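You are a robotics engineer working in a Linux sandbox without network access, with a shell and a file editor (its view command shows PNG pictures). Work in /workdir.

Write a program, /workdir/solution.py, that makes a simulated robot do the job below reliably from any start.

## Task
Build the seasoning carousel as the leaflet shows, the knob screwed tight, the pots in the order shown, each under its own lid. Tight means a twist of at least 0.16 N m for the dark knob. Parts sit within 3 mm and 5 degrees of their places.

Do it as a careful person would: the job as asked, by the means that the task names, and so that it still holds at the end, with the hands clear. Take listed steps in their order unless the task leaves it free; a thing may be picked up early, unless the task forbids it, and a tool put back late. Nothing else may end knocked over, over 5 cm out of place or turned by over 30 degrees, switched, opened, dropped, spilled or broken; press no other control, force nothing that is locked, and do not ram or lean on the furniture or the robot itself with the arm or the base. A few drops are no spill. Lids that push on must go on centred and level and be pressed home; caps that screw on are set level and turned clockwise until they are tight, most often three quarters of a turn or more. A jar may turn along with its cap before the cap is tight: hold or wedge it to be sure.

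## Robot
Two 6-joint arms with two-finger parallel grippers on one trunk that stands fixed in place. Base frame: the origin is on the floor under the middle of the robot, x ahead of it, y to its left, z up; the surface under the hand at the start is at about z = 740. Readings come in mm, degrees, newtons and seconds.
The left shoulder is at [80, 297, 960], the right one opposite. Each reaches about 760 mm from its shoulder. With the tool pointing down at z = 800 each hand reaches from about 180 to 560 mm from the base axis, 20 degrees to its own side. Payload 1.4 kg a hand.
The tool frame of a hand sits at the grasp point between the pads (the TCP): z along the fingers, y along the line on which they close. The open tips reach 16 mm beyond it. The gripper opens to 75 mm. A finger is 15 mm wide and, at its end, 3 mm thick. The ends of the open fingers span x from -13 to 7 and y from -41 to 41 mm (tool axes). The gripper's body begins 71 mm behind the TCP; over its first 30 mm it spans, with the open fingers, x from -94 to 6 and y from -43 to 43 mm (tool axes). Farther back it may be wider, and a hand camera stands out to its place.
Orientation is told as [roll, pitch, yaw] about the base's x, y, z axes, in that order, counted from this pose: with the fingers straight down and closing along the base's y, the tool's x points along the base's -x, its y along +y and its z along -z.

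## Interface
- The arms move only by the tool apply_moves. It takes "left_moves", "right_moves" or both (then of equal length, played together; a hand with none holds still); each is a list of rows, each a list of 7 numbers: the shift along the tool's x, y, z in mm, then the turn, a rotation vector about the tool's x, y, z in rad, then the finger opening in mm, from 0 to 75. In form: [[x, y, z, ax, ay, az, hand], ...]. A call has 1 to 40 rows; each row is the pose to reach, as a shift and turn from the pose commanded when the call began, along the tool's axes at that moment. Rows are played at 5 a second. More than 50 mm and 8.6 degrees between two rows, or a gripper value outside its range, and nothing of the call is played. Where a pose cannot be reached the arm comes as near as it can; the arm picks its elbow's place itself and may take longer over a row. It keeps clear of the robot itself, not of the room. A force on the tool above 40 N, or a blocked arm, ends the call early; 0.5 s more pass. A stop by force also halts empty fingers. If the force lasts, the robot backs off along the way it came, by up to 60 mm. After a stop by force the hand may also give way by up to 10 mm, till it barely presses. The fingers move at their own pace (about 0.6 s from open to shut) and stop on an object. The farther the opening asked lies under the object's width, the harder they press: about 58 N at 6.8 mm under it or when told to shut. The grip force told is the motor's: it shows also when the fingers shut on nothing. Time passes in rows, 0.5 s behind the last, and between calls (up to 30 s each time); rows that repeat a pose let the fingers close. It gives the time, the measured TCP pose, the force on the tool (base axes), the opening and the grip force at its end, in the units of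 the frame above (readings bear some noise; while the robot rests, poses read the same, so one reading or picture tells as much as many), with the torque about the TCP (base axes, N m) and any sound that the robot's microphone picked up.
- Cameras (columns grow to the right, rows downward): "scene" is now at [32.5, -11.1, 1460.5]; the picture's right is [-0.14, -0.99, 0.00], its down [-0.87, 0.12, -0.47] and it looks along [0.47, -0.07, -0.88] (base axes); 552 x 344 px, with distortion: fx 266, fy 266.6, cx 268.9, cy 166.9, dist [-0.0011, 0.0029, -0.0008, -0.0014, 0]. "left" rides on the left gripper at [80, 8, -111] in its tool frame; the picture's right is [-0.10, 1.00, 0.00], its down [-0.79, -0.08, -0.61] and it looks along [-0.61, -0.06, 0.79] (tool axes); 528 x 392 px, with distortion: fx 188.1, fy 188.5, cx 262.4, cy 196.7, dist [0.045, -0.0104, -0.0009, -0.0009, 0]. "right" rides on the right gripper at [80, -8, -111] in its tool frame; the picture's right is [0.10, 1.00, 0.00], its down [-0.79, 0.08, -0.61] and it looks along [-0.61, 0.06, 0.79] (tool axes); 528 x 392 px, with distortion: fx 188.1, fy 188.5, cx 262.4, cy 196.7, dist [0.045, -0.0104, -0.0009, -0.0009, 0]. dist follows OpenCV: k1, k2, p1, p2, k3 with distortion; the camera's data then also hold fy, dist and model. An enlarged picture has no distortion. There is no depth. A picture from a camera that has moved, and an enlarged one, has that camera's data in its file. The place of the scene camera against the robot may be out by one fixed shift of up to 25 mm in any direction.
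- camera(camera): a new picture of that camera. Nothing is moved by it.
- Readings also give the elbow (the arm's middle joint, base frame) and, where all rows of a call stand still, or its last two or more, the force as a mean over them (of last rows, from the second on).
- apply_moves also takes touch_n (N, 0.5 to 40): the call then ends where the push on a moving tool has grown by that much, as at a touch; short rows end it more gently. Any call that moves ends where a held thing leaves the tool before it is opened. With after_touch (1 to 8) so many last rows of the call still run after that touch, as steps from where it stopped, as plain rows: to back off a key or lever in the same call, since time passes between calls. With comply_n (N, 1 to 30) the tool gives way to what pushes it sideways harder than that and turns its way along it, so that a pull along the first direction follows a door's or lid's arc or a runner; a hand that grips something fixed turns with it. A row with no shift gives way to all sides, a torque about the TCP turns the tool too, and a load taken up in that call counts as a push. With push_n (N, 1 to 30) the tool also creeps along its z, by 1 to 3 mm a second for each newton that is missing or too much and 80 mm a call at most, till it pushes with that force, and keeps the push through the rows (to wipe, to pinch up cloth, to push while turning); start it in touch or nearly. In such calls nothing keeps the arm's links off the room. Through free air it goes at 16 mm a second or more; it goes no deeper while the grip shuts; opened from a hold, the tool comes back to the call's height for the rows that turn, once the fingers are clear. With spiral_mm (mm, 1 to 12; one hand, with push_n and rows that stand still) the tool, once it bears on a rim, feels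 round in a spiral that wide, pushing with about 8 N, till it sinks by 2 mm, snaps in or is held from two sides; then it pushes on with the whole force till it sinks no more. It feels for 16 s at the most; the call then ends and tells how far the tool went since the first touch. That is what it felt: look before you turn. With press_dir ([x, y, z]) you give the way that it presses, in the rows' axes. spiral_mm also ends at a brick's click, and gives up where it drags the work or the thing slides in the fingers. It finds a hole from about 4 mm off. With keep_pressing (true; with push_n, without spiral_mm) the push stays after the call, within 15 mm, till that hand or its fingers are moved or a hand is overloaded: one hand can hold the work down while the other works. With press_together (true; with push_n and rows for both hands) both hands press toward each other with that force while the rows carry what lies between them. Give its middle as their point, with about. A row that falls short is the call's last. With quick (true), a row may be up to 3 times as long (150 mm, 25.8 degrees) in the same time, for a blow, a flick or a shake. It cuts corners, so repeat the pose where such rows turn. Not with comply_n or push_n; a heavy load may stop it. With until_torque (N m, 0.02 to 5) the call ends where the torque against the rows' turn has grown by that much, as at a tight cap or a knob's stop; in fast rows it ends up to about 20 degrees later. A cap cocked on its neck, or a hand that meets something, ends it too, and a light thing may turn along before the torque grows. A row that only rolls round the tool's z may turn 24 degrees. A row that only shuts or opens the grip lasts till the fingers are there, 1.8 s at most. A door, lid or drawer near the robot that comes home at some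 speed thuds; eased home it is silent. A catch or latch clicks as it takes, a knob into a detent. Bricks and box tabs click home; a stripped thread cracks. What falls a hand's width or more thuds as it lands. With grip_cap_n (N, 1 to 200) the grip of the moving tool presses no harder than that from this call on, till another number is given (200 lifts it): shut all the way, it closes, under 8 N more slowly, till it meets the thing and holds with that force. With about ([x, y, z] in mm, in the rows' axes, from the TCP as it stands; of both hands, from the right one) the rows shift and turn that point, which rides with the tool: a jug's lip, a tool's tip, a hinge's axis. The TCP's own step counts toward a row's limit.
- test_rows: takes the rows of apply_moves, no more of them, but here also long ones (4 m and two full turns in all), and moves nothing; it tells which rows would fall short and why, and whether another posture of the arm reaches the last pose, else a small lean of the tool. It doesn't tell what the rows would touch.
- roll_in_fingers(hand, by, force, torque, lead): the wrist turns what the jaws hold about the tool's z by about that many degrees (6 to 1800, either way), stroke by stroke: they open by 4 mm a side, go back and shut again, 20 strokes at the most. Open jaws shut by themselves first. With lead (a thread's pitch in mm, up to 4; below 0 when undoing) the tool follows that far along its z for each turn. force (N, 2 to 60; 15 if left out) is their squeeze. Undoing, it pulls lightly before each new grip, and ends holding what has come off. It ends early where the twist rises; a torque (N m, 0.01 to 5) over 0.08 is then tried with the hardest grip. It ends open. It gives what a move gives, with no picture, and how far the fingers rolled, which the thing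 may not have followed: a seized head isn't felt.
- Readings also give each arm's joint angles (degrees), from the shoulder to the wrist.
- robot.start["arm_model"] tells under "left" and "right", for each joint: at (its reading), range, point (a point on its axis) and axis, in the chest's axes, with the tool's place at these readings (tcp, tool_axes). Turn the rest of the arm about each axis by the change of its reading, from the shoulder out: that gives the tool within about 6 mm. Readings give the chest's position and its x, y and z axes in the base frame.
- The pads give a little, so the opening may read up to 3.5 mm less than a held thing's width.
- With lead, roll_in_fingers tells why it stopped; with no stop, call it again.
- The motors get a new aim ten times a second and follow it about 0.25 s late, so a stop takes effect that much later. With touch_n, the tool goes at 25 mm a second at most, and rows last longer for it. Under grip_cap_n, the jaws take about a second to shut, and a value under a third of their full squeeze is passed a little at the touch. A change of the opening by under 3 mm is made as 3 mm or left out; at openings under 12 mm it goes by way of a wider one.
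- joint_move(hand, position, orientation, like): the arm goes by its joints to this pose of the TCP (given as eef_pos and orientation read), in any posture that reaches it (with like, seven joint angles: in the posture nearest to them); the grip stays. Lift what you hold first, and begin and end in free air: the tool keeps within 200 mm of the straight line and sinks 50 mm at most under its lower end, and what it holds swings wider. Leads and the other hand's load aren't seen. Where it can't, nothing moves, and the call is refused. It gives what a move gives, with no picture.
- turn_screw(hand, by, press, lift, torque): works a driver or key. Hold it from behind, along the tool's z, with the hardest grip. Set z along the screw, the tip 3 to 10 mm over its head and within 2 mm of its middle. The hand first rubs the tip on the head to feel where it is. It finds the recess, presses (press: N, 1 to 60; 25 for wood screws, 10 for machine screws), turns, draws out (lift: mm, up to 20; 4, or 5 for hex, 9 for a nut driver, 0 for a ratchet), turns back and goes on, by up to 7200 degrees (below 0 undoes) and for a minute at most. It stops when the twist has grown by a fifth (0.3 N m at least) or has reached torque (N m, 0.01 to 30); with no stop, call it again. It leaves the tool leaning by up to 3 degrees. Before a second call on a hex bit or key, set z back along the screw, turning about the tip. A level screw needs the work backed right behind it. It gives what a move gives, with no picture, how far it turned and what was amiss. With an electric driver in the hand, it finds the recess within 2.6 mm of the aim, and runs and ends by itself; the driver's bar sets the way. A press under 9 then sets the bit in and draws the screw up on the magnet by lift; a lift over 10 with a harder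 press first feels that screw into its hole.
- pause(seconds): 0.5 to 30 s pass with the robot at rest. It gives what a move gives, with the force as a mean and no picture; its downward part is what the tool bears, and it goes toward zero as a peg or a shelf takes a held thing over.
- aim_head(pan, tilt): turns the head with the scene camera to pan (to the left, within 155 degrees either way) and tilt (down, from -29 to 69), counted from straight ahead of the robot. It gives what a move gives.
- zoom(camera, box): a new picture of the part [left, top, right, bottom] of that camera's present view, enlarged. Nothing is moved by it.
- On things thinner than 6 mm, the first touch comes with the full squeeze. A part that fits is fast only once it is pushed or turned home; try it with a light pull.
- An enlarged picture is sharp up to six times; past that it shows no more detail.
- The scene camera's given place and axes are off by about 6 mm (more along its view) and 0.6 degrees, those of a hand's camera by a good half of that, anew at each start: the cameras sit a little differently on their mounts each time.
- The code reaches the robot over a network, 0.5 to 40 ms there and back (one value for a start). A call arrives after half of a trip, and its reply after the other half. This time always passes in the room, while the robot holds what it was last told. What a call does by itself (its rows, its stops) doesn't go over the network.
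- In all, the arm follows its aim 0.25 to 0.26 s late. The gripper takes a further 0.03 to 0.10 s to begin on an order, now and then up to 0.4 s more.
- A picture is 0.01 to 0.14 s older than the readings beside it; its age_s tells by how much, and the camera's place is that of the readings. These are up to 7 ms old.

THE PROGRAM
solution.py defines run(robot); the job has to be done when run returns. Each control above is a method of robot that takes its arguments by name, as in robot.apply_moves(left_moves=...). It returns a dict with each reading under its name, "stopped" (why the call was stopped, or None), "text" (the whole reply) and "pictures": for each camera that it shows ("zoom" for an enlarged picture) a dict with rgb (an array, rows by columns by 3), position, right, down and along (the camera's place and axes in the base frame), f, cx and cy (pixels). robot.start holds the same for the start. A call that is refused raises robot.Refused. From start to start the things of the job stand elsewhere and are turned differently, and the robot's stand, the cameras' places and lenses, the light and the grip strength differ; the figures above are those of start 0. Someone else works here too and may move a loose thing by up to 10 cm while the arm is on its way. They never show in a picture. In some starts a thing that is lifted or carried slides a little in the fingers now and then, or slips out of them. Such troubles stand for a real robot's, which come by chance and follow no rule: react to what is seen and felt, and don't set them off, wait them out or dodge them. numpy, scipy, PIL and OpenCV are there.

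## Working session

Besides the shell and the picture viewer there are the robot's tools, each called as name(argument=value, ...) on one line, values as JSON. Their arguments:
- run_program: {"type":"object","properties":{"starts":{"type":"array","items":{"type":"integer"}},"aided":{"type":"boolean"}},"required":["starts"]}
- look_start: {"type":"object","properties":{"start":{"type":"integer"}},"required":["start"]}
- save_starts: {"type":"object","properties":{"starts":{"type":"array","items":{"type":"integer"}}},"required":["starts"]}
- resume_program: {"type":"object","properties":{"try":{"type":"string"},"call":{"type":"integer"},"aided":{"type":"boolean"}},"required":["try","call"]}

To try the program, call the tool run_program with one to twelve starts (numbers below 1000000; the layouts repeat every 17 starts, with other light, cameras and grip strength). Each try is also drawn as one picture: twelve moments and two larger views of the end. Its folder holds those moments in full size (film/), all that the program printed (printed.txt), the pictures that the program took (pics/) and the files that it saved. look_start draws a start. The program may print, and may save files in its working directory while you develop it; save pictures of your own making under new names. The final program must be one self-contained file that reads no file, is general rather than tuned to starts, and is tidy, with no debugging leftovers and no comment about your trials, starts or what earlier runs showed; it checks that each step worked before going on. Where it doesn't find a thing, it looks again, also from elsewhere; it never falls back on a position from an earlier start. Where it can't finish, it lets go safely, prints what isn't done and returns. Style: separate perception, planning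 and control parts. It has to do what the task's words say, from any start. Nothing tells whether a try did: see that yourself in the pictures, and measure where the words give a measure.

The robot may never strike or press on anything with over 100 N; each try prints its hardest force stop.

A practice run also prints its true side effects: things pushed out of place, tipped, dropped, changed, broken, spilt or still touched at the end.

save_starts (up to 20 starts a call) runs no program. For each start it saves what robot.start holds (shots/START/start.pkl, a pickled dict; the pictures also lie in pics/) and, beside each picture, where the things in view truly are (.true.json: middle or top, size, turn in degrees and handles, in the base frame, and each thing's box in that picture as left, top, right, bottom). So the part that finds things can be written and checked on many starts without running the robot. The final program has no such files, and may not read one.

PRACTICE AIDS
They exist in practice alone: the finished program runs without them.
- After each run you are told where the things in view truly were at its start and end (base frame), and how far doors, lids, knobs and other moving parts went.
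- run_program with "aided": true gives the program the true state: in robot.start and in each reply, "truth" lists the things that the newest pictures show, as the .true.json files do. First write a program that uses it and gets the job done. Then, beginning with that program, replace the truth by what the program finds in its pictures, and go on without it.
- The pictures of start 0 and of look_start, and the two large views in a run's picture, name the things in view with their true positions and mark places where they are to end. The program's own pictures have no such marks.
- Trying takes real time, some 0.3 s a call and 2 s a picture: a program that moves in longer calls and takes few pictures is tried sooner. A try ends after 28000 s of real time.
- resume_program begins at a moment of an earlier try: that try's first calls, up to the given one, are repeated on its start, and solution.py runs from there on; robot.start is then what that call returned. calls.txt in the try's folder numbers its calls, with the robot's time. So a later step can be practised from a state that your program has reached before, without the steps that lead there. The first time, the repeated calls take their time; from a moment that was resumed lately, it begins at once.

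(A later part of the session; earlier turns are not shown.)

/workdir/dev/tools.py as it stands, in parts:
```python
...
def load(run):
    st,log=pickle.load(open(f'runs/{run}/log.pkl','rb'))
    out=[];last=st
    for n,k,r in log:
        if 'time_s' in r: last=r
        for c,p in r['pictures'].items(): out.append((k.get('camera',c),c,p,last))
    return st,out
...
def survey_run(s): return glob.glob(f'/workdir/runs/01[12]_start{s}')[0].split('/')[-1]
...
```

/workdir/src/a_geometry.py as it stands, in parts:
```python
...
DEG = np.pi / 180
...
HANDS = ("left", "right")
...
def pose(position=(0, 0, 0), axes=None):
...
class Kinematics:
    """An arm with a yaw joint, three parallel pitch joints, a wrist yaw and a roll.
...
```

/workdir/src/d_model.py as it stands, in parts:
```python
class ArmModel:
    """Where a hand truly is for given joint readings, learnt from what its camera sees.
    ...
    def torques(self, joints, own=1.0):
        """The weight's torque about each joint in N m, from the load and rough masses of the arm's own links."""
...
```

```bash
cd /workdir && cat src/c_find.py; cat build.py dev/hooks.py dev/x2.py dev/ov.py
```

```text
def stitch(tiles):
    """One picture from enlarged pictures of a camera that hasn't moved."""
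    focal = tiles[0]["f"]
    spans = np.array([[(-t["cx"], -t["cy"]), (t["rgb"].shape[1] - t["cx"], t["rgb"].shape[0] - t["cy"])]
                      for t in tiles]) * np.array([focal / t["f"] for t in tiles])[:, None, None]
    corner = np.floor(spans[:, 0].min(axis=0))
    size = tuple((spans[:, 1].max(axis=0) - corner).astype(int))
    total, weight = np.zeros(size[::-1] + (3,), np.float32), np.zeros(size[::-1], np.float32)
    for tile in tiles:
        scale = focal / tile["f"]
        warp = np.array([[scale, 0, -corner[0] - scale * tile["cx"]], [0, scale, -corner[1] - scale * tile["cy"]]])
        rows, columns = (np.minimum(np.arange(n), np.arange(n)[::-1]) + 0.5 for n in tile["rgb"].shape[:2])
        share = cv2.warpAffine(np.outer(rows, columns).astype(np.float32), warp, size)
        total += share[..., None] * cv2.warpAffine(tile["rgb"].astype(np.float32), warp, size, flags=cv2.INTER_CUBIC,
                                                   borderMode=cv2.BORDER_REPLICATE)
        weight += share
    return {"rgb": np.clip(total / np.maximum(weight, 1e-6)[..., None], 0, 255), "f": focal, "cx": -corner[0],
            "cy": -corner[1], "blank": weight <= 0}


class Finder:
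    """Looks for parts in a view, among the edges that the known things don't explain."""

    AREA = ((170, 835), (-720, 720))

    def __init__(self, view, known):
        self.view, self.palette, self.known = view, Palette(view), []
        self.field = view.edge_field().copy()
        for body in known:
            self.explain(body)

    def explain(self, body):
        self.known.append(body)
        points, _ = visible_outline(self.view, body, self.known, 1.0)
        if body.shape.radius < 30 and len(points):
            hull = cv2.convexHull(self.view.pixels(points).astype(np.int32))
            cv2.fillConvexPoly(self.field, hull, (0, 0))
        for column, row in np.round(self.view.pixels(points)).astype(int).tolist():
            cv2.circle(self.field, (column, row), 3, (0, 0), -1)

    def rest_height(self, spots, shape):
        """The height at which a small part would lie at these spots of the table."""
        height = np.full(len(spots), TABLE)
        for body in self.known if shape.radius < 30 else ():
            if body.shape.radius > 30:
                local = apply(inverse(body.pose), spots)
                height = np.maximum(height, body.position[2] + body.shape.top(local, 0.3 * shape.radius))
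        return height

    def proposals(self, shape, postures, count):
        """The likeliest poses for a shape that lies in one of some postures, best first."""
        view, eye = self.view, self.view.camera.position
        step, cell = (1.5, 36.0) if shape.radius < 30 else (4.5, 72.0)
        field = self.field if shape.radius < 30 else cv2.GaussianBlur(self.field, (0, 0), 3) * 2
        spots = np.stack(np.meshgrid(*(np.arange(*span, step) for span in self.AREA), [TABLE]), -1).reshape(-1, 3)
        size = int(2.2 * shape.radius / view.mm_per_pixel(spots.mean(axis=0))) | 1
        busy = cv2.blur(np.linalg.norm(self.field, axis=2), (size, size))
        pixels = view.pixels(spots + UP * (shape.height / 2 + 5))
        spots, pixels = spots[view.shows(pixels)], pixels[view.shows(pixels)].astype(int)
        spots = spots[busy[pixels[:, 1], pixels[:, 0]] > 3.0 / size]
        spots[:, 2] = self.rest_height(spots, shape)
        cells = np.floor(spots[:, :2] / cell) @ (1, 1000)
        found = []
        for members in (spots[cells == label] for label in np.unique(cells)):
            middle = members.mean(axis=0)
            anchors = view.pixels(members + UP * shape.height / 2) - view.pixels(middle + UP * shape.height / 2)
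            for posture in postures:
                place = shifted(posture, middle)
                points, directions = shape.outline(apply(inverse(place), eye), max(shape.radius / 5, 3.0))
                pixels = view.pixels(apply(place, points))
                tx, ty = unit(view.pixels(apply(place, points + 0.1 * directions)) - pixels).T
                seen = view.sample(field, anchors[:, None] + pixels)
                scores = np.maximum(seen[..., 0] * (ty * ty - tx * tx) - seen[..., 1] * 2 * tx * ty, -0.1).mean(axis=1)
                found.append((scores.max(), shifted(posture, members[scores.argmax()])))
        best = []
        for score, place in sorted(found, key=lambda entry: -entry[0]):
            if len(best) < count and all(np.linalg.norm(place[:2, 3] - other[:2, 3]) > shape.radius
                                         for _, other in best):
                best.append((score, place))
        return best

    def find(self, wanted, postures):
        """Places as many as can be found of some parts of one kind, and returns these."""
        kind, shape = wanted[0].kind, wanted[0].shape
        candidates = []
        for score, place in self.proposals(shape, postures, len(wanted) + (10 if shape.radius < 30 else 0)):
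            trial = Body(place, kind=kind)
            if shape.radius < 30:
                if shape.sphere and centre_on_glint(self.view, trial) < 1.35:
                    continue
                fit = Fit([self.view], [trial], {trial: resting_spread(place, 1.5)}, self.known, reaches=(3, 2, 2))
                look = self.palette.look(trial, self.known)
                if fit.agreement() < 0.55 or score < 0.3 or not (look and look.suits(kind)):
                    continue
                score, trial.colour = score + fit.agreement(), look.colour
            elif score < 0.5:
                continue
            candidates.append((score, trial))
        found = []
        for _, trial in sorted(candidates, key=lambda entry: -entry[0]):
            for body in wanted:
                if body not in found and body.colour in (None, trial.colour):
                    body.parent, body.local = None, trial.local
                    found.append(body)
                    self.explain(body)
                    break
        return found


def centre_on_glint(view, ball):
    """Slides a ball under the glint of the light overhead; tells how much that outshines the ball round it."""
    middle = apply(ball.pose, UP * ball.shape.sphere)
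    glint = middle + ball.shape.sphere * unit(UP + unit(view.camera.position - middle))
    steps = np.arange(-7, 7.1, 0.5)
    shifts = np.stack(np.meshgrid(steps, steps, [0.0]), -1)[:, :, 0]
    brightness = cv2.GaussianBlur(view.sample(view.image, view.pixels(glint + shifts)).sum(axis=2), (0, 0), 3)
    shift = shifts.reshape(-1, 3)[brightness.argmax()]
    ball.local = shifted(ball.local, shift)
    around = view.sample(view.image, view.pixels(glint + shift + ring(4.5, 16) @ view.camera.pose[:3, :2].T))
    return brightness.max() / np.percentile(around.sum(axis=1), 70)


def resting_spread(place, sideways, turn=0.05, height=0.0):
    """The covariance, along its own axes, of a thing that can only slide and turn on what it lies on."""
    own = np.kron(np.eye(2), place[:3, :3].T)
    return own @ np.diag(np.square([sideways, sideways, height, 0, 0, turn])) @ own.T


HUES = {"red": 5.0, "yellow": 47.0, "green": 137.0, "blue": 218.0}


class Look:
    """The colours within a part's outline: hue in degrees, saturation, and brightness against the table."""

    def __init__(self, pixels):
        hue, saturation, brightness = pixels.T
        saturation = saturation * (brightness > 0.12)
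        strongest = hue[np.argsort(-saturation)[:len(hue) // 8 + 1]]
        mean = np.angle(np.exp(1j * strongest * DEG).mean()) / DEG
        self.colour = min(HUES, key=lambda name: abs(wrap(HUES[name] - mean, 360)))
        self.coloured = (saturation > 0.4).mean()
        self.brightness = np.median(brightness)

    def suits(self, kind):
        return {"pot": self.brightness > 0.35 and self.coloured > 0.02,
                "lid": self.brightness > 0.35 and self.coloured > 0.5,
                "bush": self.brightness > 0.3 and self.coloured > 0.4 and self.colour == "yellow",
                "knob": self.brightness < 0.55,
                "ball": self.coloured < 0.45}[kind]


class Palette:
    """A view's colours, with the light's cast taken out by way of the table's known tint."""

    def __init__(self, view):
        self.view = view
        spots = np.stack(np.meshgrid(np.arange(250, 800, 15), np.arange(-450, 450, 15), [TABLE]), -1)
        pixels = view.pixels(spots.reshape(-1, 3))
        table = np.median(view.sample(view.image, pixels[view.shows(pixels)]), axis=0)
        balanced = (view.image + 3) / (table + 3) * np.array([0.86, 1.0, 0.86], np.float32)
        self.hsv = cv2.cvtColor(balanced, cv2.COLOR_RGB2HSV)

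    def look(self, body, others):
        points, _ = visible_outline(self.view, body, others, 2.0)
        inside = np.zeros(self.hsv.shape[:2], np.uint8)
        if len(points) > 2:
            cv2.fillConvexPoly(inside, cv2.convexHull(np.round(self.view.pixels(points)).astype(np.int32)), 1)
        inside = cv2.erode(inside, np.ones((3, 3), np.uint8)) > 0
        return Look(self.hsv[inside]) if inside.any() else None

    def blobs(self, colour, rows):
        """Middles and radii of the patches of one colour in the picture's top rows."""
        hue, saturation, brightness = np.moveaxis(self.hsv[:rows], -1, 0)
        mask = (np.abs(wrap(hue - HUES[colour], 360)) < (20 if colour == "red" else 35)) \
            & (saturation > 0.35) & (brightness > 0.12)
        mask = cv2.morphologyEx(mask.astype(np.uint8), cv2.MORPH_CLOSE, np.ones((3, 3), np.uint8))
        _, _, stats, middles = cv2.connectedComponentsWithStats(mask)
        return [(complex(x, -y), np.sqrt(area / np.pi)) for (x, y), area in zip(middles[1:], stats[1:, 4]) if area > 40]


def read_leaflet(view):
    """The direction from the spindle to each colour's pot, as the leaflet's view from above shows it.

    There the red, green and blue pots are three corners of a square; yellow takes the fourth.
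    """
    palette, names = Palette(view), ("red", "green", "blue")
    rows = int(view.pixels(np.array([850.0, 0.0, TABLE]))[1])
    best, order = 0.2, None
    for trio in itertools.product(*(palette.blobs(name, rows) for name in names)):
        spots, radii = (np.array(column) for column in zip(*trio))
        for corner in range(3):
            a, b = spots[corner - 1] - spots[corner], spots[corner - 2] - spots[corner]
            misfit = min(abs(a - 1j * b), abs(a + 1j * b)) / (abs(a) + 1) + np.abs(radii / (abs(a) + 1) - 0.26).max()
            if misfit < best:
                rays = np.append(spots, spots[corner] + a + b) - (spots[corner] + (a + b) / 2)
                best, order = misfit, dict(zip(names + ("yellow",), np.angle(rays) - np.pi / 2))
    return order


class World:
    """What is known of the things on the table, in a frame whose floor is the table's top."""

    def __init__(self):
        def part(kind, name=None, colour=None):
            return Body(None, name=name or kind, kind=kind, colour=colour)
        self.platter, self.base, self.cage, self.tray = map(part, ("platter", "base", "cage", "tray"))
        self.pots = {colour: part("pot", f"{colour} pot", colour) for colour in HUES}
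        self.lids = {colour: part("lid", f"{colour} lid", colour) for colour in HUES}
        self.bush, self.knob = part("bush"), part("knob")
        self.balls = [part("ball", f"ball {k + 1}") for k in range(len(HOLES))]
        self.all = [self.platter, self.base, self.cage, self.tray, *self.pots.values(), *self.lids.values(),
                    self.bush, self.knob, *self.balls]

    @property
    def things(self):
        return [body for body in self.all if body.local is not None]

    @property
    def missing(self):
        return [body for body in self.all if body.local is None]

    @staticmethod
    def forget(body):
        body.parent = body.local = None

    def update(self, view, camera_spread):
        """Sets the camera and the loose things right by a view, and looks for what is missing."""
        def settle(reaches):
            loose = {body: resting_spread(body.pose, 30.0 if first else 1.0, 0.08)
                     for body in self.things if body.parent is None and (first or body is not self.base)}
            return Fit([view], self.things, {view.camera: camera_spread, **loose}, reaches=reaches)

        first = not self.things
        if not first:
            fit = settle((12, 8, 5, 3, 2))
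            for body in self.things:
                if body.parent is None and body is not self.base and fit.samples.get(body, 0) >= 10 \
                        and fit.agreement(body) < 0.45:
                    self.forget(body)
        finder = Finder(view, self.things)
        for kind, group in itertools.groupby(self.missing, key=lambda body: body.kind):
            shape = SHAPES[kind]
            yaws = np.arange(0, shape.period, 7.5 * DEG) if shape.period else [0.0]
            if finder.find(list(group), [upright((0, 0, 0), yaw) for yaw in yaws]) and shape.radius > 30:
                settle((9, 6, 4, 3, 2))
                finder = Finder(view, self.things)
        settle((3, 2, 2))
"""build.py [final] [stop=EXPR] [from=runs/X/c_NNNN.bin] [extra=file]"""
import sys,glob,base64
src=''.join(open(f).read() for f in sorted(glob.glob('/workdir/src/*.py')))
a=dict((x.split('=',1)+[1])[:2] for x in sys.argv[1:])
if 'final' in a: src=''.join(l for l in src.splitlines(True) if not l.rstrip().endswith('# dbg'))
else:
    src+=open('/workdir/dev/hooks.py').read()
    if 'stop' in a: src+='DEV.stop=lambda job: %s\n'%a['stop']
    if 'from' in a: src+='DEV.saved=%r\n'%base64.b64encode(open(a['from'],'rb').read())
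    if 'extra' in a: src+=open(a['extra']).read()
compile(src,'solution.py','exec');open('/workdir/solution.py','w').write(src);print(len(src.splitlines()),'lines')


# ---- dev hooks
import pickle, time, base64, zlib, traceback, io
np.set_printoptions(precision=2, suppress=True, linewidth=250)
class DEV: robot=None; n=0; log=None; stop=None; saved=None; calls=0; pics=0
class Counting:
    def __init__(s, robot): s._r=robot; s.start=robot.start; s.Refused=robot.Refused; s.t=robot.start.get('time_s',0)
    def __getattr__(s, n):
        f=getattr(s._r,n)
        def g(**k):
            r=f(**k); DEV.calls+=1; DEV.pics+=len(r.get('pictures') or {}); s.t=r.get('time_s',s.t); return r
        return g
def note(*a, level=1):
    line='%4d %6.1f '%(DEV.calls,DEV.robot.t)+' '.join(str(x) for x in a)
    DEV.log.write(('   ' if level>1 else '')+line+'\n'); DEV.log.flush()
def record(*a):
    with open('moves.pkl','ab') as f: pickle.dump(a,f)
def describe(R): return '%d/%d'%(round(np.arctan2(R[0,1],R[1,1])/-DEG),round(np.arcsin(-R[2,0])/DEG))
def show(v, bodies, name):
    scale=1.0 if name=='survey' else 1.5
    im=(255*(v.image/255.)**.7).astype(np.uint8)[...,::-1].copy()
    im[v.covered>0,0]=np.minimum(im[v.covered>0,0].astype(int)+40,255)
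    im=cv2.resize(im,None,fx=scale,fy=scale,interpolation=cv2.INTER_CUBIC)
    for b in bodies:
        P,_=visible_outline(v,b,bodies,4)
        for x,y in v.pixels(P): cv2.circle(im,(int(((x+.5)*scale-.5)*16),int(((y+.5)*scale-.5)*16)),13,(255,0,255),-1,cv2.LINE_AA,4)
    tag='%04d%s'%(DEV.calls,'' if v.camera.parent else 's')
    cv2.putText(im,tag,(5,18),0,.6,(0,255,255),2)
    cv2.imwrite('o_%s.jpg'%tag,im,[cv2.IMWRITE_JPEG_QUALITY,88])
CLASSES={}
class P(pickle.Pickler):
    def persistent_id(s,o):
        if o is DEV.robot: return 'robot'
        if isinstance(o,type) and globals().get(o.__name__) is o: return 'class:'+o.__name__
        if isinstance(o,Shape):
            for k,v in SHAPES.items():
                if v is o: return 'shape:'+k
    def reducer_override(s,o):
        if isinstance(o,View):
            d=dict(o.__dict__);d['image']=d['image'].astype(np.uint8) if s.images and d['image'] is not None else None;d['_edges']=None
            if not s.images: d['covered']=None
            return (type(o).__new__ if False else object.__new__,(type(o),),d)
        return NotImplemented
class U(pickle.Unpickler):
    def persistent_load(s,p): return DEV.robot if p=='robot' else SHAPES[p[6:]] if p.startswith('shape:') else globals()[p[6:]]
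def pack(o,images=False):
    f=io.BytesIO();p=P(f,4);p.images=images;p.dump(o);return zlib.compress(f.getvalue(),1)
def unpack(b): return U(io.BytesIO(zlib.decompress(b))).load()
def strip(job):
    for a in job.arms: a.reply={k:v for k,v in a.reply.items() if k not in('pictures','truth')}
def dump(job,arm,views,loose):
    strip(job);open('d_%04d.bin'%DEV.calls,'wb').write(pack((job,arm,views,loose),True))
def checkpoint(job):
    strip(job);open('c_%04d.bin'%DEV.calls,'wb').write(pack((job,DEV.calls)));note('checkpoint',level=2)
    if DEV.stop and DEV.stop(job): raise SystemExit
_run=run
def run(robot):
    DEV.robot=Counting(robot);DEV.log=open('log.txt','w');t=time.process_time()
    try:
        if DEV.saved:
            job,DEV.calls=unpack(base64.b64decode(DEV.saved));job.build()
        else: _run(DEV.robot)
    except SystemExit: pass
    except Exception:
        note(traceback.format_exc());print(traceback.format_exc()[-400:])
    print('calls',DEV.calls,'pics',DEV.pics,'cpu %.0f'%(time.process_time()-t))
def screw(self, move):
    arm, knob, seat = move.arm, move.part, move.seat
    axis=seat.position; h=arm.hand
    def state(tag):
        note(tag,'yaw %.1f'%(yaw_of(arm.tool.pose@pose(axes=TOOL_DOWN))/DEG),'foot',apply(arm.tool.pose@grip,np.zeros(3))-axis,'w',arm.opening,arm.reply[h+'_finger_force'],'F',arm.reply[h+'_force'],'M',arm.reply[h+'_torque'],'lead',arm.lead/DEG,arm.reply['text'].split('time_s')[0][:100], [l for l in arm.reply['text'].split('\n') if 'sound' in l or 'hear' in l])
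    grip=knob.local.copy();state('start')
    v=arm.view([200,130,330,230]);show(v,[],'z')
    def at(angle,z): return shifted(turned(placing_pose(knob,seat,move.put),UP*angle*DEG,axis),UP*z)
    now=0
    for stroke in range(16):
        z=apply(arm.tool.pose@grip,np.zeros(3))[2]-axis[2]
        for part in range(2):
            to=now-(40 if stroke else 20)
            arm.travel(np.array([at(a,z-1.5) for a in np.linspace(now,to,12)[1:]]),120,free=False);now=to
            state('  stroke %d'%stroke)
        z=apply(arm.tool.pose@grip,np.zeros(3))[2]-axis[2]
        arm.set_grip(29+10,relax=True);state('open')
        arm.travel(np.array([at(a,z) for a in np.linspace(now,40,12)]),200);now=40
        arm.settle(at(40,z),apply(grip,np.zeros(3)),1.5,2)
        v=arm.view([200,130,330,230]);show(v,[],'z')
        arm.set_grip(20,grip_cap_n=15);state('shut')
    arm.set_grip(20,grip_cap_n=200)
Builder.screw=screw
import sys,glob,cv2,numpy as np
run=sys.argv[1];ims=[]
for a in sys.argv[2:]:
    f=f'runs/{run}/o_{int(a.rstrip("s")):04d}{"s" if a.endswith("s") else ""}.jpg';i=cv2.imread(f)
    if i is None: print('no',f);continue
    ims.append(cv2.resize(i,None,fx=min(1,792/i.shape[1]) if len(sys.argv)>3 else 1,fy=min(1,792/i.shape[1]) if len(sys.argv)>3 else 1,interpolation=cv2.INTER_AREA))
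h=max(i.shape[0] for i in ims);w=max(i.shape[1] for i in ims);cols=min(len(ims),2)
ims=[np.pad(i,((0,h-i.shape[0]),(0,w-i.shape[1]),(0,0))) for i in ims]
while len(ims)%cols: ims.append(np.zeros_like(ims[0]))
cv2.imwrite('pics/a.png',np.vstack([np.hstack(ims[i:i+cols]) for i in range(0,len(ims),cols)]))
```

```bash
cd /workdir && ls runs | tail -12 && grep -v 'follow\|checkpoint' runs/017_start17/log.txt | cut -c1-250 | sed -n '1,30p;70,100p'; cat runs/017_start17/printed.txt | tail -5; ls runs/017_start17 | head -80 | tr '\n' ' '
```

```text
012_start31
012_start32
012_start33
013_start17
013_start18
014_start17
015_start17
015_start18
015_start21
015_start23
016_start17
017_start17
 308  420.9 MOVE knob left cost 0.0 20/18 -30/18 [562.67 431.05 740.  ] -> [504.6   42.13 804.37]
 311  430.3 look 0.88 85 |  0.00 [-0.09  0.41 -0.4  -0.    0.   -0.07] | knob 0.89 [ 0.28 -1.09  0.    0.   -0.    0.  ]
 313  431.9 look 0.81 89 |  0.00 [-0.13  0.52 -0.18 -0.02  0.   -0.06] | knob 0.87 [ 0.28 -0.06  0.    0.   -0.    0.  ]
 315  434.9 grasp off [-0.95  0.07  0.12]
 316  436.0 width 29.0 50.1
 318  440.0 look 0.78 455 |  0.00 [-0.3   0.78  0.08 -0.06  0.02 -0.09] | knob 0.77 [ 0.65  1.28  0.34  0.83 -1.75  0.1 ] | base 0.00 [-0.07  0.14 -0.04 -0.02 -0.03  0.  ]
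 318  440.0 align 24 [ 0.24  0.15 -0.11] tilt 2.0
 322  444.1 look 0.79 458 |  0.00 [-0.11 -0.28  0.15 -0.02  0.03 -0.01] | knob 0.74 [-0.09 -0.32 -0.07  0.    0.09  0.01] | base 0.00 [-0.02  0.09 -0.01 -0.02 -0.03  0.  ]
 322  444.1 align 5 [-0.19  0.43 -1.93] tilt 0.6
 323  445.7 lower to 13.0: 13.1 [ 0.22 -0.63] [-0.5, 1.0, 1.4]
 324  447.3 lower to -3.5: 9.3 [0.26 0.74] [6.5, -3.2, 8.9]
 324  447.3 start yaw -32.4 foot [0.26 0.74 9.29] w 29.0 50.1 F [6.5, -3.2, 8.9] M [-0.01, 0.06, 0.02] lead [-0.06  1.67  2.09 -2.69 -0.23 -0.19]  []
 326  449.2   stroke 0 yaw -49.6 foot [0.59 1.45 9.87] w 29.0 49.9 F [-3.7, 1.1, 0.6] M [0.1, -0.09, 0.08] lead [-0.12  0.64  0.25 -0.36 -0.79 -0.74]  []
 327  451.3   stroke 0 yaw -70.1 foot [0.41 1.3  9.92] w 29.0 49.9 F [-8.8, 3.9, -1.3] M [0.01, -0.16, 0.07] lead [-0.16  0.85 -0.12 -0.11 -0.74 -0.32]  []
 329  453.2 open yaw -70.1 foot [ 0.49  1.05 10.21] w 38.9 0.2 F [-0.5, 0.1, 0.4] M [0.02, 0.04, -0.02] lead [-0.13  0.16  0.38 -0.43 -0.23 -0.27]  []
 332  458.2 shut yaw 10.1 foot [ 0.3  -0.14  8.36] w 29.4 10.3 F [-5.2, 3.1, 0.0] M [-0.15, -0.09, -0.04] lead [ 0.18  0.6  -0.52  0.59  0.53  0.18]  []
 333  461.1   stroke 1 yaw -29.4 foot [1.26 0.3  8.99] w 29.4 10.7 F [8.7, -4.7, -0.9] M [0.09, 0.11, 0.06] lead [-0.16 -1.01  0.23 -0.18 -0.7  -0.83]  []
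 334  464.1   stroke 1 yaw -69.8 foot [0.57 0.89 7.73] w 29.4 10.1 F [-8.5, 3.7, -0.6] M [-0.02, -0.06, 0.05] lead [-0.21  0.9  -0.53  0.5  -0.81 -0.57]  []
 336  465.9 open yaw -69.8 foot [0.77 1.09 7.94] w 39.3 0.0 F [-7.2, 3.8, -1.4] M [-0.02, -0.1, 0.01] lead [-0.08  0.24 -0.04  0.08 -0.17 -0.16]  []
 341  473.4 shut yaw 10.7 foot [2.56 0.06 6.55] w 29.4 11.5 F [3.9, -2.6, 2.9] M [0.04, 0.13, -0.08] lead [ 0.24  0.06  0.94 -0.98  0.26  0.29]  []
 342  476.3   stroke 2 yaw -29.4 foot [ 3.13 -0.79  7.11] w 29.4 11.1 F [4.9, -3.9, -0.3] M [-0.02, 0.03, 0.09] lead [-0.21 -1.17  0.38  0.24 -0.84 -1.03]  []
 343  479.3   stroke 2 yaw -69.9 foot [ 1.61 -1.37  6.14] w 29.4 10.8 F [-8.8, 4.6, 0.2] M [0.03, -0.21, 0.09] lead [-0.21  0.41  0.35  0.15 -0.37 -0.67]  []
 345  480.9 open yaw -69.9 foot [ 1.2  -1.42  6.13] w 39.3 0.1 F [3.1, -1.9, 1.6] M [0.03, 0.07, -0.01] lead [-0.1  -0.02  0.46 -0.27 -0.1  -0.31]  []
 348  485.8 shut yaw 10.1 foot [ 1.04 -0.41  6.79] w 29.7 9.9 F [-7.1, 5.1, -0.1] M [-0.11, -0.1, 0.03] lead [0.16 0.46 0.16 0.1  0.5  0.27]  []
 349  488.7   stroke 3 yaw -29.7 foot [1.52 0.15 7.41] w 29.7 10.0 F [1.6, -1.7, -1.2] M [0.01, -0.01, 0.09] lead [-0.17 -0.91  0.1   0.04 -0.65 -0.68]  []
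 350  491.6   stroke 3 yaw -69.8 foot [0.9  0.58 6.34] w 29.7 10.0 F [-9.5, 3.6, -0.5] M [0.01, -0.21, 0.08] lead [-0.14  0.65  0.08 -0.   -0.57 -0.62]  []
 352  493.4 open yaw -69.8 foot [1.5  0.17 6.15] w 38.6 0.1 F [3.2, -1.0, 0.4] M [0.0, 0.01, 0.03] lead [-0.13  0.25  0.03  0.18 -0.32 -0.4 ]  []
 356  499.8 shut yaw 11.8 foot [-0.04 -0.57  5.77] w 29.4 14.7 F [-3.4, 2.7, 0.0] M [-0.02, 0.01, -0.04] lead [ 0.17  0.5  -0.01  0.42  0.39  0.15]  []
 357  502.8   stroke 4 yaw -29.7 foot [0.62 0.37 6.29] w 29.4 14.2 F [0.9, -1.4, -2.2] M [0.02, -0.06, 0.1] lead [-0.11 -1.09  0.52 -0.21 -0.71 -0.58]  []
 358  505.7   stroke 4 yaw -69.8 foot [0.17 0.15 5.56] w 29.4 14.1 F [1.5, -0.3, 1.9] M [0.02, -0.08, 0.06] lead [-0.17  0.87 -0.21  0.45 -0.73 -0.63]  []
 431  635.9   stroke 14 yaw -69.4 foot [ 0.49  1.12 -2.65] w 29.4 11.9 F [-6.7, 2.0, 0.2] M [0.04, -0.09, 0.1] lead [-0.14  0.95 -0.55  0.49 -0.7  -0.85]  []
 433  638.0 open yaw -69.4 foot [ 0.39  1.02 -2.35] w 39.3 0.1 F [2.7, -1.7, 0.6] M [0.03, 0.02, 0.02] lead [-0.11  0.12  0.25 -0.19 -0.21 -0.16]  []
 436  643.1 shut yaw 10.3 foot [ 0.91 -0.44 -2.09] w 29.4 11.6 F [-5.1, 4.2, 0.3] M [-0.18, -0.03, -0.02] lead [ 0.1   0.86 -0.5   0.64  0.36  0.26]  []
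 437  646.1   stroke 15 yaw -29.7 foot [ 1.87  0.09 -1.32] w 29.4 10.2 F [4.5, -3.1, -0.9] M [0.14, 0.05, 0.06] lead [-0.12 -1.13  0.51 -0.19 -0.64 -0.6 ]  []
 438  649.0   stroke 15 yaw -69.9 foot [ 0.98  0.26 -2.55] w 29.4 11.3 F [-8.7, 3.7, 0.9] M [0.0, -0.17, 0.09] lead [-0.14  0.94 -0.54  0.6  -0.58 -0.53]  []
 440  650.8 open yaw -69.9 foot [ 1.54 -0.37 -3.85] w 39.6 0.0 F [3.0, -1.9, 0.2] M [0.05, 0.01, -0.02] lead [-0.13  0.11 -0.12  0.41 -0.34 -0.35]  []
 443  655.9 shut yaw 10.3 foot [ 0.83 -0.57 -2.04] w 29.0 9.1 F [-2.5, 2.6, 1.5] M [-0.06, -0.05, 0.01] lead [0.18 0.47 0.24 0.05 0.46 0.12]  []
 448  660.0 look 0.76 422 |  0.00 [ 0.75  1.37  0.53 -0.03  0.15 -0.06] | knob 0.75 [ 2.05 -1.15  2.08 -1.91  0.98 -0.  ] | base 0.00 [ 0.13 -0.12  0.04  0.01 -0.03 -0.  ]
calls 448 pics 22 cpu 3
c_0308.bin c_0448.bin calls.txt d_0311.bin d_0313.bin d_0318.bin d_0322.bin d_0448.bin film film.png log.txt moves.pkl o_0311.jpg o_0313.jpg o_0318.jpg o_0322.jpg o_0325.jpg o_0331.jpg o_0340.jpg o_0347.jpg o_0355.jpg o_0363.jpg o_0370.jpg o_0377.jpg o_0384.jpg o_0391.jpg o_0398.jpg o_0405.jpg o_0412.jpg o_0421.jpg o_0428.jpg o_0435.jpg o_0442.jpg o_0448.jpg pics printed.txt solution.py 
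```

```bash
cd /workdir && cat dev/t21.py dev/t16.py dev/tools.py
```

```text
from tools import *
R=[]
for f in sys.argv[1:]:
    with open(f+'/moves.pkl','rb') as fh:
        while 1:
            try: R.append((f,)+pickle.load(fh))
            except EOFError: break
st=pickle.load(open(f'runs/{survey_run(17)}/log.pkl','rb'))[0]
KK={h:Kinematics(st['arm_model'][h],pose(st['chest position'],np.transpose(st['chest axes']))) for h in HANDS}
rows=[]
for f,h,kind,free,before,was,cmds,target,q,sides,idle,tau in R:
    if not free: continue
    m=ArmModel(KK[h]);own=m.torques(q);m.load=1;unit_=m.torques(q,0)
    rows.append(dict(f=f,h=h,kind=kind,dq=(q-before)/DEG,lead=(cmds[-1]-q)/DEG,sides=sides,idle=idle,own=own,u=unit_,miss=(target-q)/DEG,last=(cmds[-1]-cmds[-4 if len(cmds)>3 else 0])/DEG,n=len(cmds),q=q))
kinds=['bush','cage','ball','platter','knob','pot','lid'];print(len(rows))
for j in range(6):
    S=[r for r in rows if not r['idle'][j] and abs(r['dq'][j])>.12 and abs(r['sides'][j])==1 and (r['n']>5 or r['dq'][j]*r['sides'][j]>0)]
    X=np.array([[1,r['own'][j],r['sides'][j],r['sides'][j]*abs(r['own'][j]),np.clip(r['last'][j],-3,3),np.clip(r['last'][2],-3,3)*(j!=2)]+[-r['u'][j]*(r['kind']==k)/[80,80,80,10,10,10][j]/DEG for k in kinds] for r in S]);y=np.array([r['lead'][j] for r in S])
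    b=np.linalg.lstsq(X,y,rcond=1e-3)[0];print(j,len(S),b.round(3).tolist(),'res %.2f'%np.std(y-X@b),'miss %.2f'%np.std([r['miss'][j] for r in S]),'tau %.1f %.1f'%(X[:,1].mean(),X[:,1].std()))
from tools import *
M={**pickle.load(open('dev/map_a.pkl','rb')),**pickle.load(open('dev/map_b.pkl','rb'))}
class FA:
    def __init__(s,st,h):
        s.hand=h;s.kinematics=Kinematics(st['arm_model'][h],pose(st['chest position'],np.transpose(st['chest axes'])));s.model=ArmModel(s.kinematics)
true=pickle.load(open('dev/truemaps.pkl','rb'))
def al(R): return '%d/%d'%(round(np.arctan2(R[0,1],R[1,1])/-DEG),round(np.arcsin(-R[2,0])/DEG))
for s in map(int,sys.argv[1:]):
    st=pickle.load(open(f'runs/{survey_run(s)}/log.pkl','rb'))[0];A=[FA(st,h) for h in HANDS]
    T=true[s][0]@inverse(M[s][0]);T=upright([T[0,3]+T[0,2]*740,T[1,3]+T[1,2]*740,0],yaw_of(T))
    B={n:Body(T@p,name=n,kind=k) for n,k,c,p in M[s][1]};base=B['base'];base.local=upright(base.position)
    t=time.time();line='%d base %s: '%(s,base.position[:2].round())
    def do(parts,seats):
        global line
        while parts:
            for k in range(3):
                m=Planner(A,list(B.values())).next_move(parts,seats)
                if m is None: line+=' FAIL %s |'%parts[0].name;m=Move(0,0,parts[0],0,0,seats[0]);m.part.parent,m.part.local=m.seat.parent,m.seat.local;break
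                if m.cost>2.5 or m.seat.parent is None: line+=' %s %s %.1f %s>%s%s |'%(m.part.name,m.arm.hand[0],m.cost,al(m.pick),al(m.put),'' if m.seat.parent else ' R')
                m.part.parent,m.part.local=m.seat.parent,m.seat.local
                if m.seat.parent: break
            parts.remove(m.part)
            if m.seat in seats: seats.remove(m.seat)
    S=lambda k,p,par: Body(upright(p),par,kind=k)
    do([B['bush']],[S('bush',(0,0,12),base)]);do([B['cage']],[S('cage',(0,0,17),base)])
    do([b for b in B.values() if b.kind=='ball'],[S('ball',(x,y,-5),B['cage']) for x,y in HOLES])
    do([B['platter']],[S('platter',(0,0,32),base)]);do([B['knob']],[S('knob',(0,0,65),base)])
    for c,k in (('red',3),('green',0),('blue',1),('yellow',2)): do([B[c+' pot']],[S('pot',(*POCKETS[k],6),B['platter'])])
    for c in ('red','green','blue','yellow'): do([B[c+' lid']],[S('lid',(0,0,34),B[c+' pot'])])
    print(line,'%.0fs'%(time.time()-t),flush=True)
import pickle,json,sys,time,glob,os
exec(''.join(open(f).read() for f in sorted(glob.glob('/workdir/src/*.py'))))
np.set_printoptions(precision=2,suppress=True,linewidth=200)
def cam_pose(p): return pose(p['position'],np.c_[p['right'],p['down'],p['along']])
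def read_pose(r,h):
    a,b,c=np.radians(r[h+'_orientation'])
    return pose(r[h+'_eef_pos'],rotation([0,0,c])@rotation([0,b,0])@rotation([a,0,0])@TOOL_DOWN)
def load(run):
    st,log=pickle.load(open(f'runs/{run}/log.pkl','rb'))
    out=[];last=st
    for n,k,r in log:
        if 'time_s' in r: last=r
        for c,p in r['pictures'].items(): out.append((k.get('camera',c),c,p,last))
    return st,out
def draw(v,bodies,scale=1.5,gamma=0.6,spacing=2.5):
    im=(255*(v.image/255.)**gamma).astype(np.uint8)[...,::-1].copy()
    im[v.covered>0,0]=np.minimum(im[v.covered>0,0].astype(int)+50,255)
    im=cv2.resize(im,None,fx=scale,fy=scale,interpolation=cv2.INTER_CUBIC)
    for b in bodies:
        P,_=visible_outline(v,b,bodies,spacing)
        for x,y in v.pixels(P): cv2.circle(im,(int(((x+.5)*scale-.5)*16),int(((y+.5)*scale-.5)*16)),11,(255,0,255),-1,cv2.LINE_AA,4)
    return im
def mosaic(ims,cols,out):
    h=max(i.shape[0] for i in ims);w=max(i.shape[1] for i in ims)
    ims=[np.pad(i,((0,h-i.shape[0]),(0,w-i.shape[1]),(0,0))) for i in ims]
    while len(ims)%cols: ims.append(np.zeros_like(ims[0]))
    cv2.imwrite(out,np.vstack([np.hstack(ims[i:i+cols]) for i in range(0,len(ims),cols)]))
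OB2=[('bush',391.8,19.8,0),('cage',686.5,155.3,18.1),('platter',740.4,-167,-89.3),('base',555.1,-50,0),('knob',683.7,290.8,0)]+[('ball',x,y,0) for x,y in((352,83),(358,231),(457,107),(548,117),(401,229),(449,415),(481,348),(614,295))]+[('pot',x,y,0) for x,y in((600,-344),(698,-484),(340,-307),(560,-213))]+[('lid',x,y,0) for x,y in((425,-205),(546,-542),(492,-333),(447,-475))]
def map2(): return [Body(upright((x,y,740),a*DEG),kind=k,name=k) for k,x,y,a in OB2]
def survey_run(s): return glob.glob(f'/workdir/runs/01[12]_start{s}')[0].split('/')[-1]
def survey_data(s):
    st,log=pickle.load(open(f'/workdir/runs/{survey_run(s)}/log.pkl','rb'))
    tiles=[r['pictures']['zoom'] for n,k,r in log if n=='zoom' and k['camera']=='scene']
    truth={}
    for n,k,r in log:
        for t in r.get('truth',[]): truth[(t['name'],tuple(t['centre']))]=t
    return st,log,tiles,list(truth.values())
```

```bash
cd /workdir && cat > dev/t22.py <<'EOF'
from tools import *
R=[]
for f in sys.argv[1:]:
    with open(f+'/moves.pkl','rb') as fh:
        while 1:
            try: R.append((f,)+pickle.load(fh))
            except EOFError: break
st=pickle.load(open(f'runs/{survey_run(17)}/log.pkl','rb'))[0]
KK={h:Kinematics(st['arm_model'][h],pose(st['chest position'],np.transpose(st['chest axes']))) for h in HANDS}
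MASS=dict(bush=.12,cage=.11,ball=.03,platter=.35,knob=.04,pot=.06,lid=.02)
rows=[]
for f,h,kind,free,before,was,cmds,target,q,sides,idle,tau in R:
    if not free: continue
    m=ArmModel(KK[h]);m.load=MASS.get(kind,0);tau=m.torques(q);ld=m.torques(q,0)/np.array([80,80,80,10,10,10])/DEG
    rows.append(dict(f=f,h=h,kind=kind,dq=(q-before)/DEG,want=(target-before)/DEG,lead=(cmds[-1]-q)/DEG+ld,lead0=(was-before)/DEG+ld,dc=(cmds[-1]-was)/DEG,sides=sides,idle=idle,tau=tau,n=len(cmds),q=q))
for j in range(6):
    print('joint',j)
    for lo,hi in((0,.1),(.1,.25),(.25,.5),(.5,1),(1,2),(2,4),(4,10),(10,200)):
        S=[r for r in rows if not r['idle'][j] and lo<=r['dq'][j]*r['sides'][j]<hi and (r['n']<8 or hi>4)]
        out=[]
        for sg in(1,-1):
            L=[r['lead'][j] for r in S if r['sides'][j]==sg]
            out.append('%3d %5.2f +-%.2f'%(len(L),np.mean(L),np.std(L)) if L else ' '*16)
        print('   ',lo,hi,'\t',*out, 'tau %.1f'%np.mean([r['tau'][j] for r in S]) if S else '')
EOF
OMP_NUM_THREADS=1 python dev/t22.py runs/015_start* runs/014_start17
```

```text
Traceback (most recent call last):
  File "/workdir/dev/t22.py", line 4, in <module>
    with open(f+'/moves.pkl','rb') as fh:
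         ~~~~^^^^^^^^^^^^^^^^^^^^^
FileNotFoundError: [Errno 2] No such file or directory: 'runs/014_start17/moves.pkl'
```

```bash
cd /workdir && OMP_NUM_THREADS=1 python dev/t22.py runs/015_start*
```

```text
joint 0
    0 0.1 	   2  0.18 +-0.16   2 -0.20 +-0.10 tau 0.0
    0.1 0.25 	   3  0.29 +-0.07   5 -0.19 +-0.12 tau 0.0
    0.25 0.5 	   4  0.19 +-0.09   5 -0.11 +-0.09 tau 0.0
    0.5 1 	   1  0.17 +-0.00   1 -0.29 +-0.00 tau 0.0
    1 2 	                                   
    2 4 	   1  0.30 +-0.00                  tau 0.0
    4 10 	   2  0.26 +-0.00   2 -0.22 +-0.08 tau 0.0
    10 200 	  55  0.23 +-0.10  50 -0.23 +-0.15 tau 0.0
joint 1
    0 0.1 	   2  1.37 +-0.04   1 -1.71 +-0.00 tau 13.3
    0.1 0.25 	   5  0.83 +-0.16  14 -1.43 +-0.25 tau 12.3
    0.25 0.5 	  13  0.94 +-0.25  20 -1.33 +-0.23 tau 12.3
    0.5 1 	  21  1.02 +-0.30  22 -1.53 +-0.40 tau 12.8
    1 2 	  55  0.88 +-0.27  16 -1.36 +-0.41 tau 12.2
    2 4 	  55  0.80 +-0.28  26 -1.19 +-0.16 tau 11.4
    4 10 	   5  1.03 +-0.31   5 -1.16 +-0.11 tau 11.1
    10 200 	  51  0.96 +-0.41  11 -0.75 +-0.24 tau 11.1
joint 2
    0 0.1 	                    2 -0.85 +-0.02 tau 5.0
    0.1 0.25 	   4  0.98 +-0.23  10 -0.65 +-0.20 tau 5.8
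    0.25 0.5 	  16  0.63 +-0.28   8 -0.56 +-0.32 tau 5.6
    0.5 1 	  32  0.59 +-0.40   8 -0.69 +-0.33 tau 5.3
    1 2 	  51  0.44 +-0.52  12 -0.68 +-0.81 tau 5.5
    2 4 	  41  0.51 +-0.65  35 -0.61 +-0.48 tau 5.6
    4 10 	   2 -0.03 +-0.23  11 -0.24 +-0.65 tau 5.6
    10 200 	  16  0.46 +-0.32  49 -0.77 +-0.70 tau 5.6
joint 3
    0 0.1 	   2  1.00 +-0.06  10 -1.10 +-0.44 tau 0.8
    0.1 0.25 	   1  0.52 +-0.00  10 -0.88 +-0.14 tau 0.7
    0.25 0.5 	   6  0.82 +-0.22  24 -0.60 +-0.40 tau 0.8
    0.5 1 	  10  0.48 +-0.38  41 -0.64 +-0.40 tau 0.7
    1 2 	  15  0.15 +-0.34  80 -0.54 +-0.39 tau 0.7
    2 4 	   1  0.63 +-0.00  67 -0.55 +-0.41 tau 0.7
    4 10 	  43  0.56 +-0.33  15 -0.62 +-0.23 tau 0.7
    10 200 	  41  0.54 +-0.28  24 -0.55 +-0.31 tau 0.5
joint 4
    0 0.1 	   3  0.58 +-0.01   9 -0.62 +-0.12 tau -0.0
    0.1 0.25 	  13  0.52 +-0.14  11 -0.52 +-0.16 tau 0.0
    0.25 0.5 	  17  0.47 +-0.11  16 -0.50 +-0.19 tau -0.0
    0.5 1 	  15  0.50 +-0.13   9 -0.47 +-0.13 tau -0.0
    1 2 	   5  0.40 +-0.15   6 -0.41 +-0.14 tau -0.0
    2 4 	                                   
    4 10 	   4  0.35 +-0.21   4 -0.48 +-0.11 tau -0.0
    10 200 	  10  0.61 +-0.15  17 -0.52 +-0.16 tau -0.0
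joint 5
    0 0.1 	   9  0.39 +-0.14  11 -0.50 +-0.08 tau 0.0
    0.1 0.25 	  28  0.38 +-0.12  15 -0.42 +-0.12 tau 0.0
    0.25 0.5 	  52  0.33 +-0.13  38 -0.38 +-0.13 tau 0.0
    0.5 1 	  31  0.37 +-0.13  50 -0.36 +-0.13 tau -0.0
    1 2 	  16  0.36 +-0.15  15 -0.42 +-0.17 tau -0.0
    2 4 	   3  0.35 +-0.02   2 -0.31 +-0.00 tau 0.0
    4 10 	  11  0.28 +-0.16  14 -0.29 +-0.17 tau 0.0
    10 200 	  13  0.27 +-0.13  17 -0.38 +-0.13 tau -0.0
```

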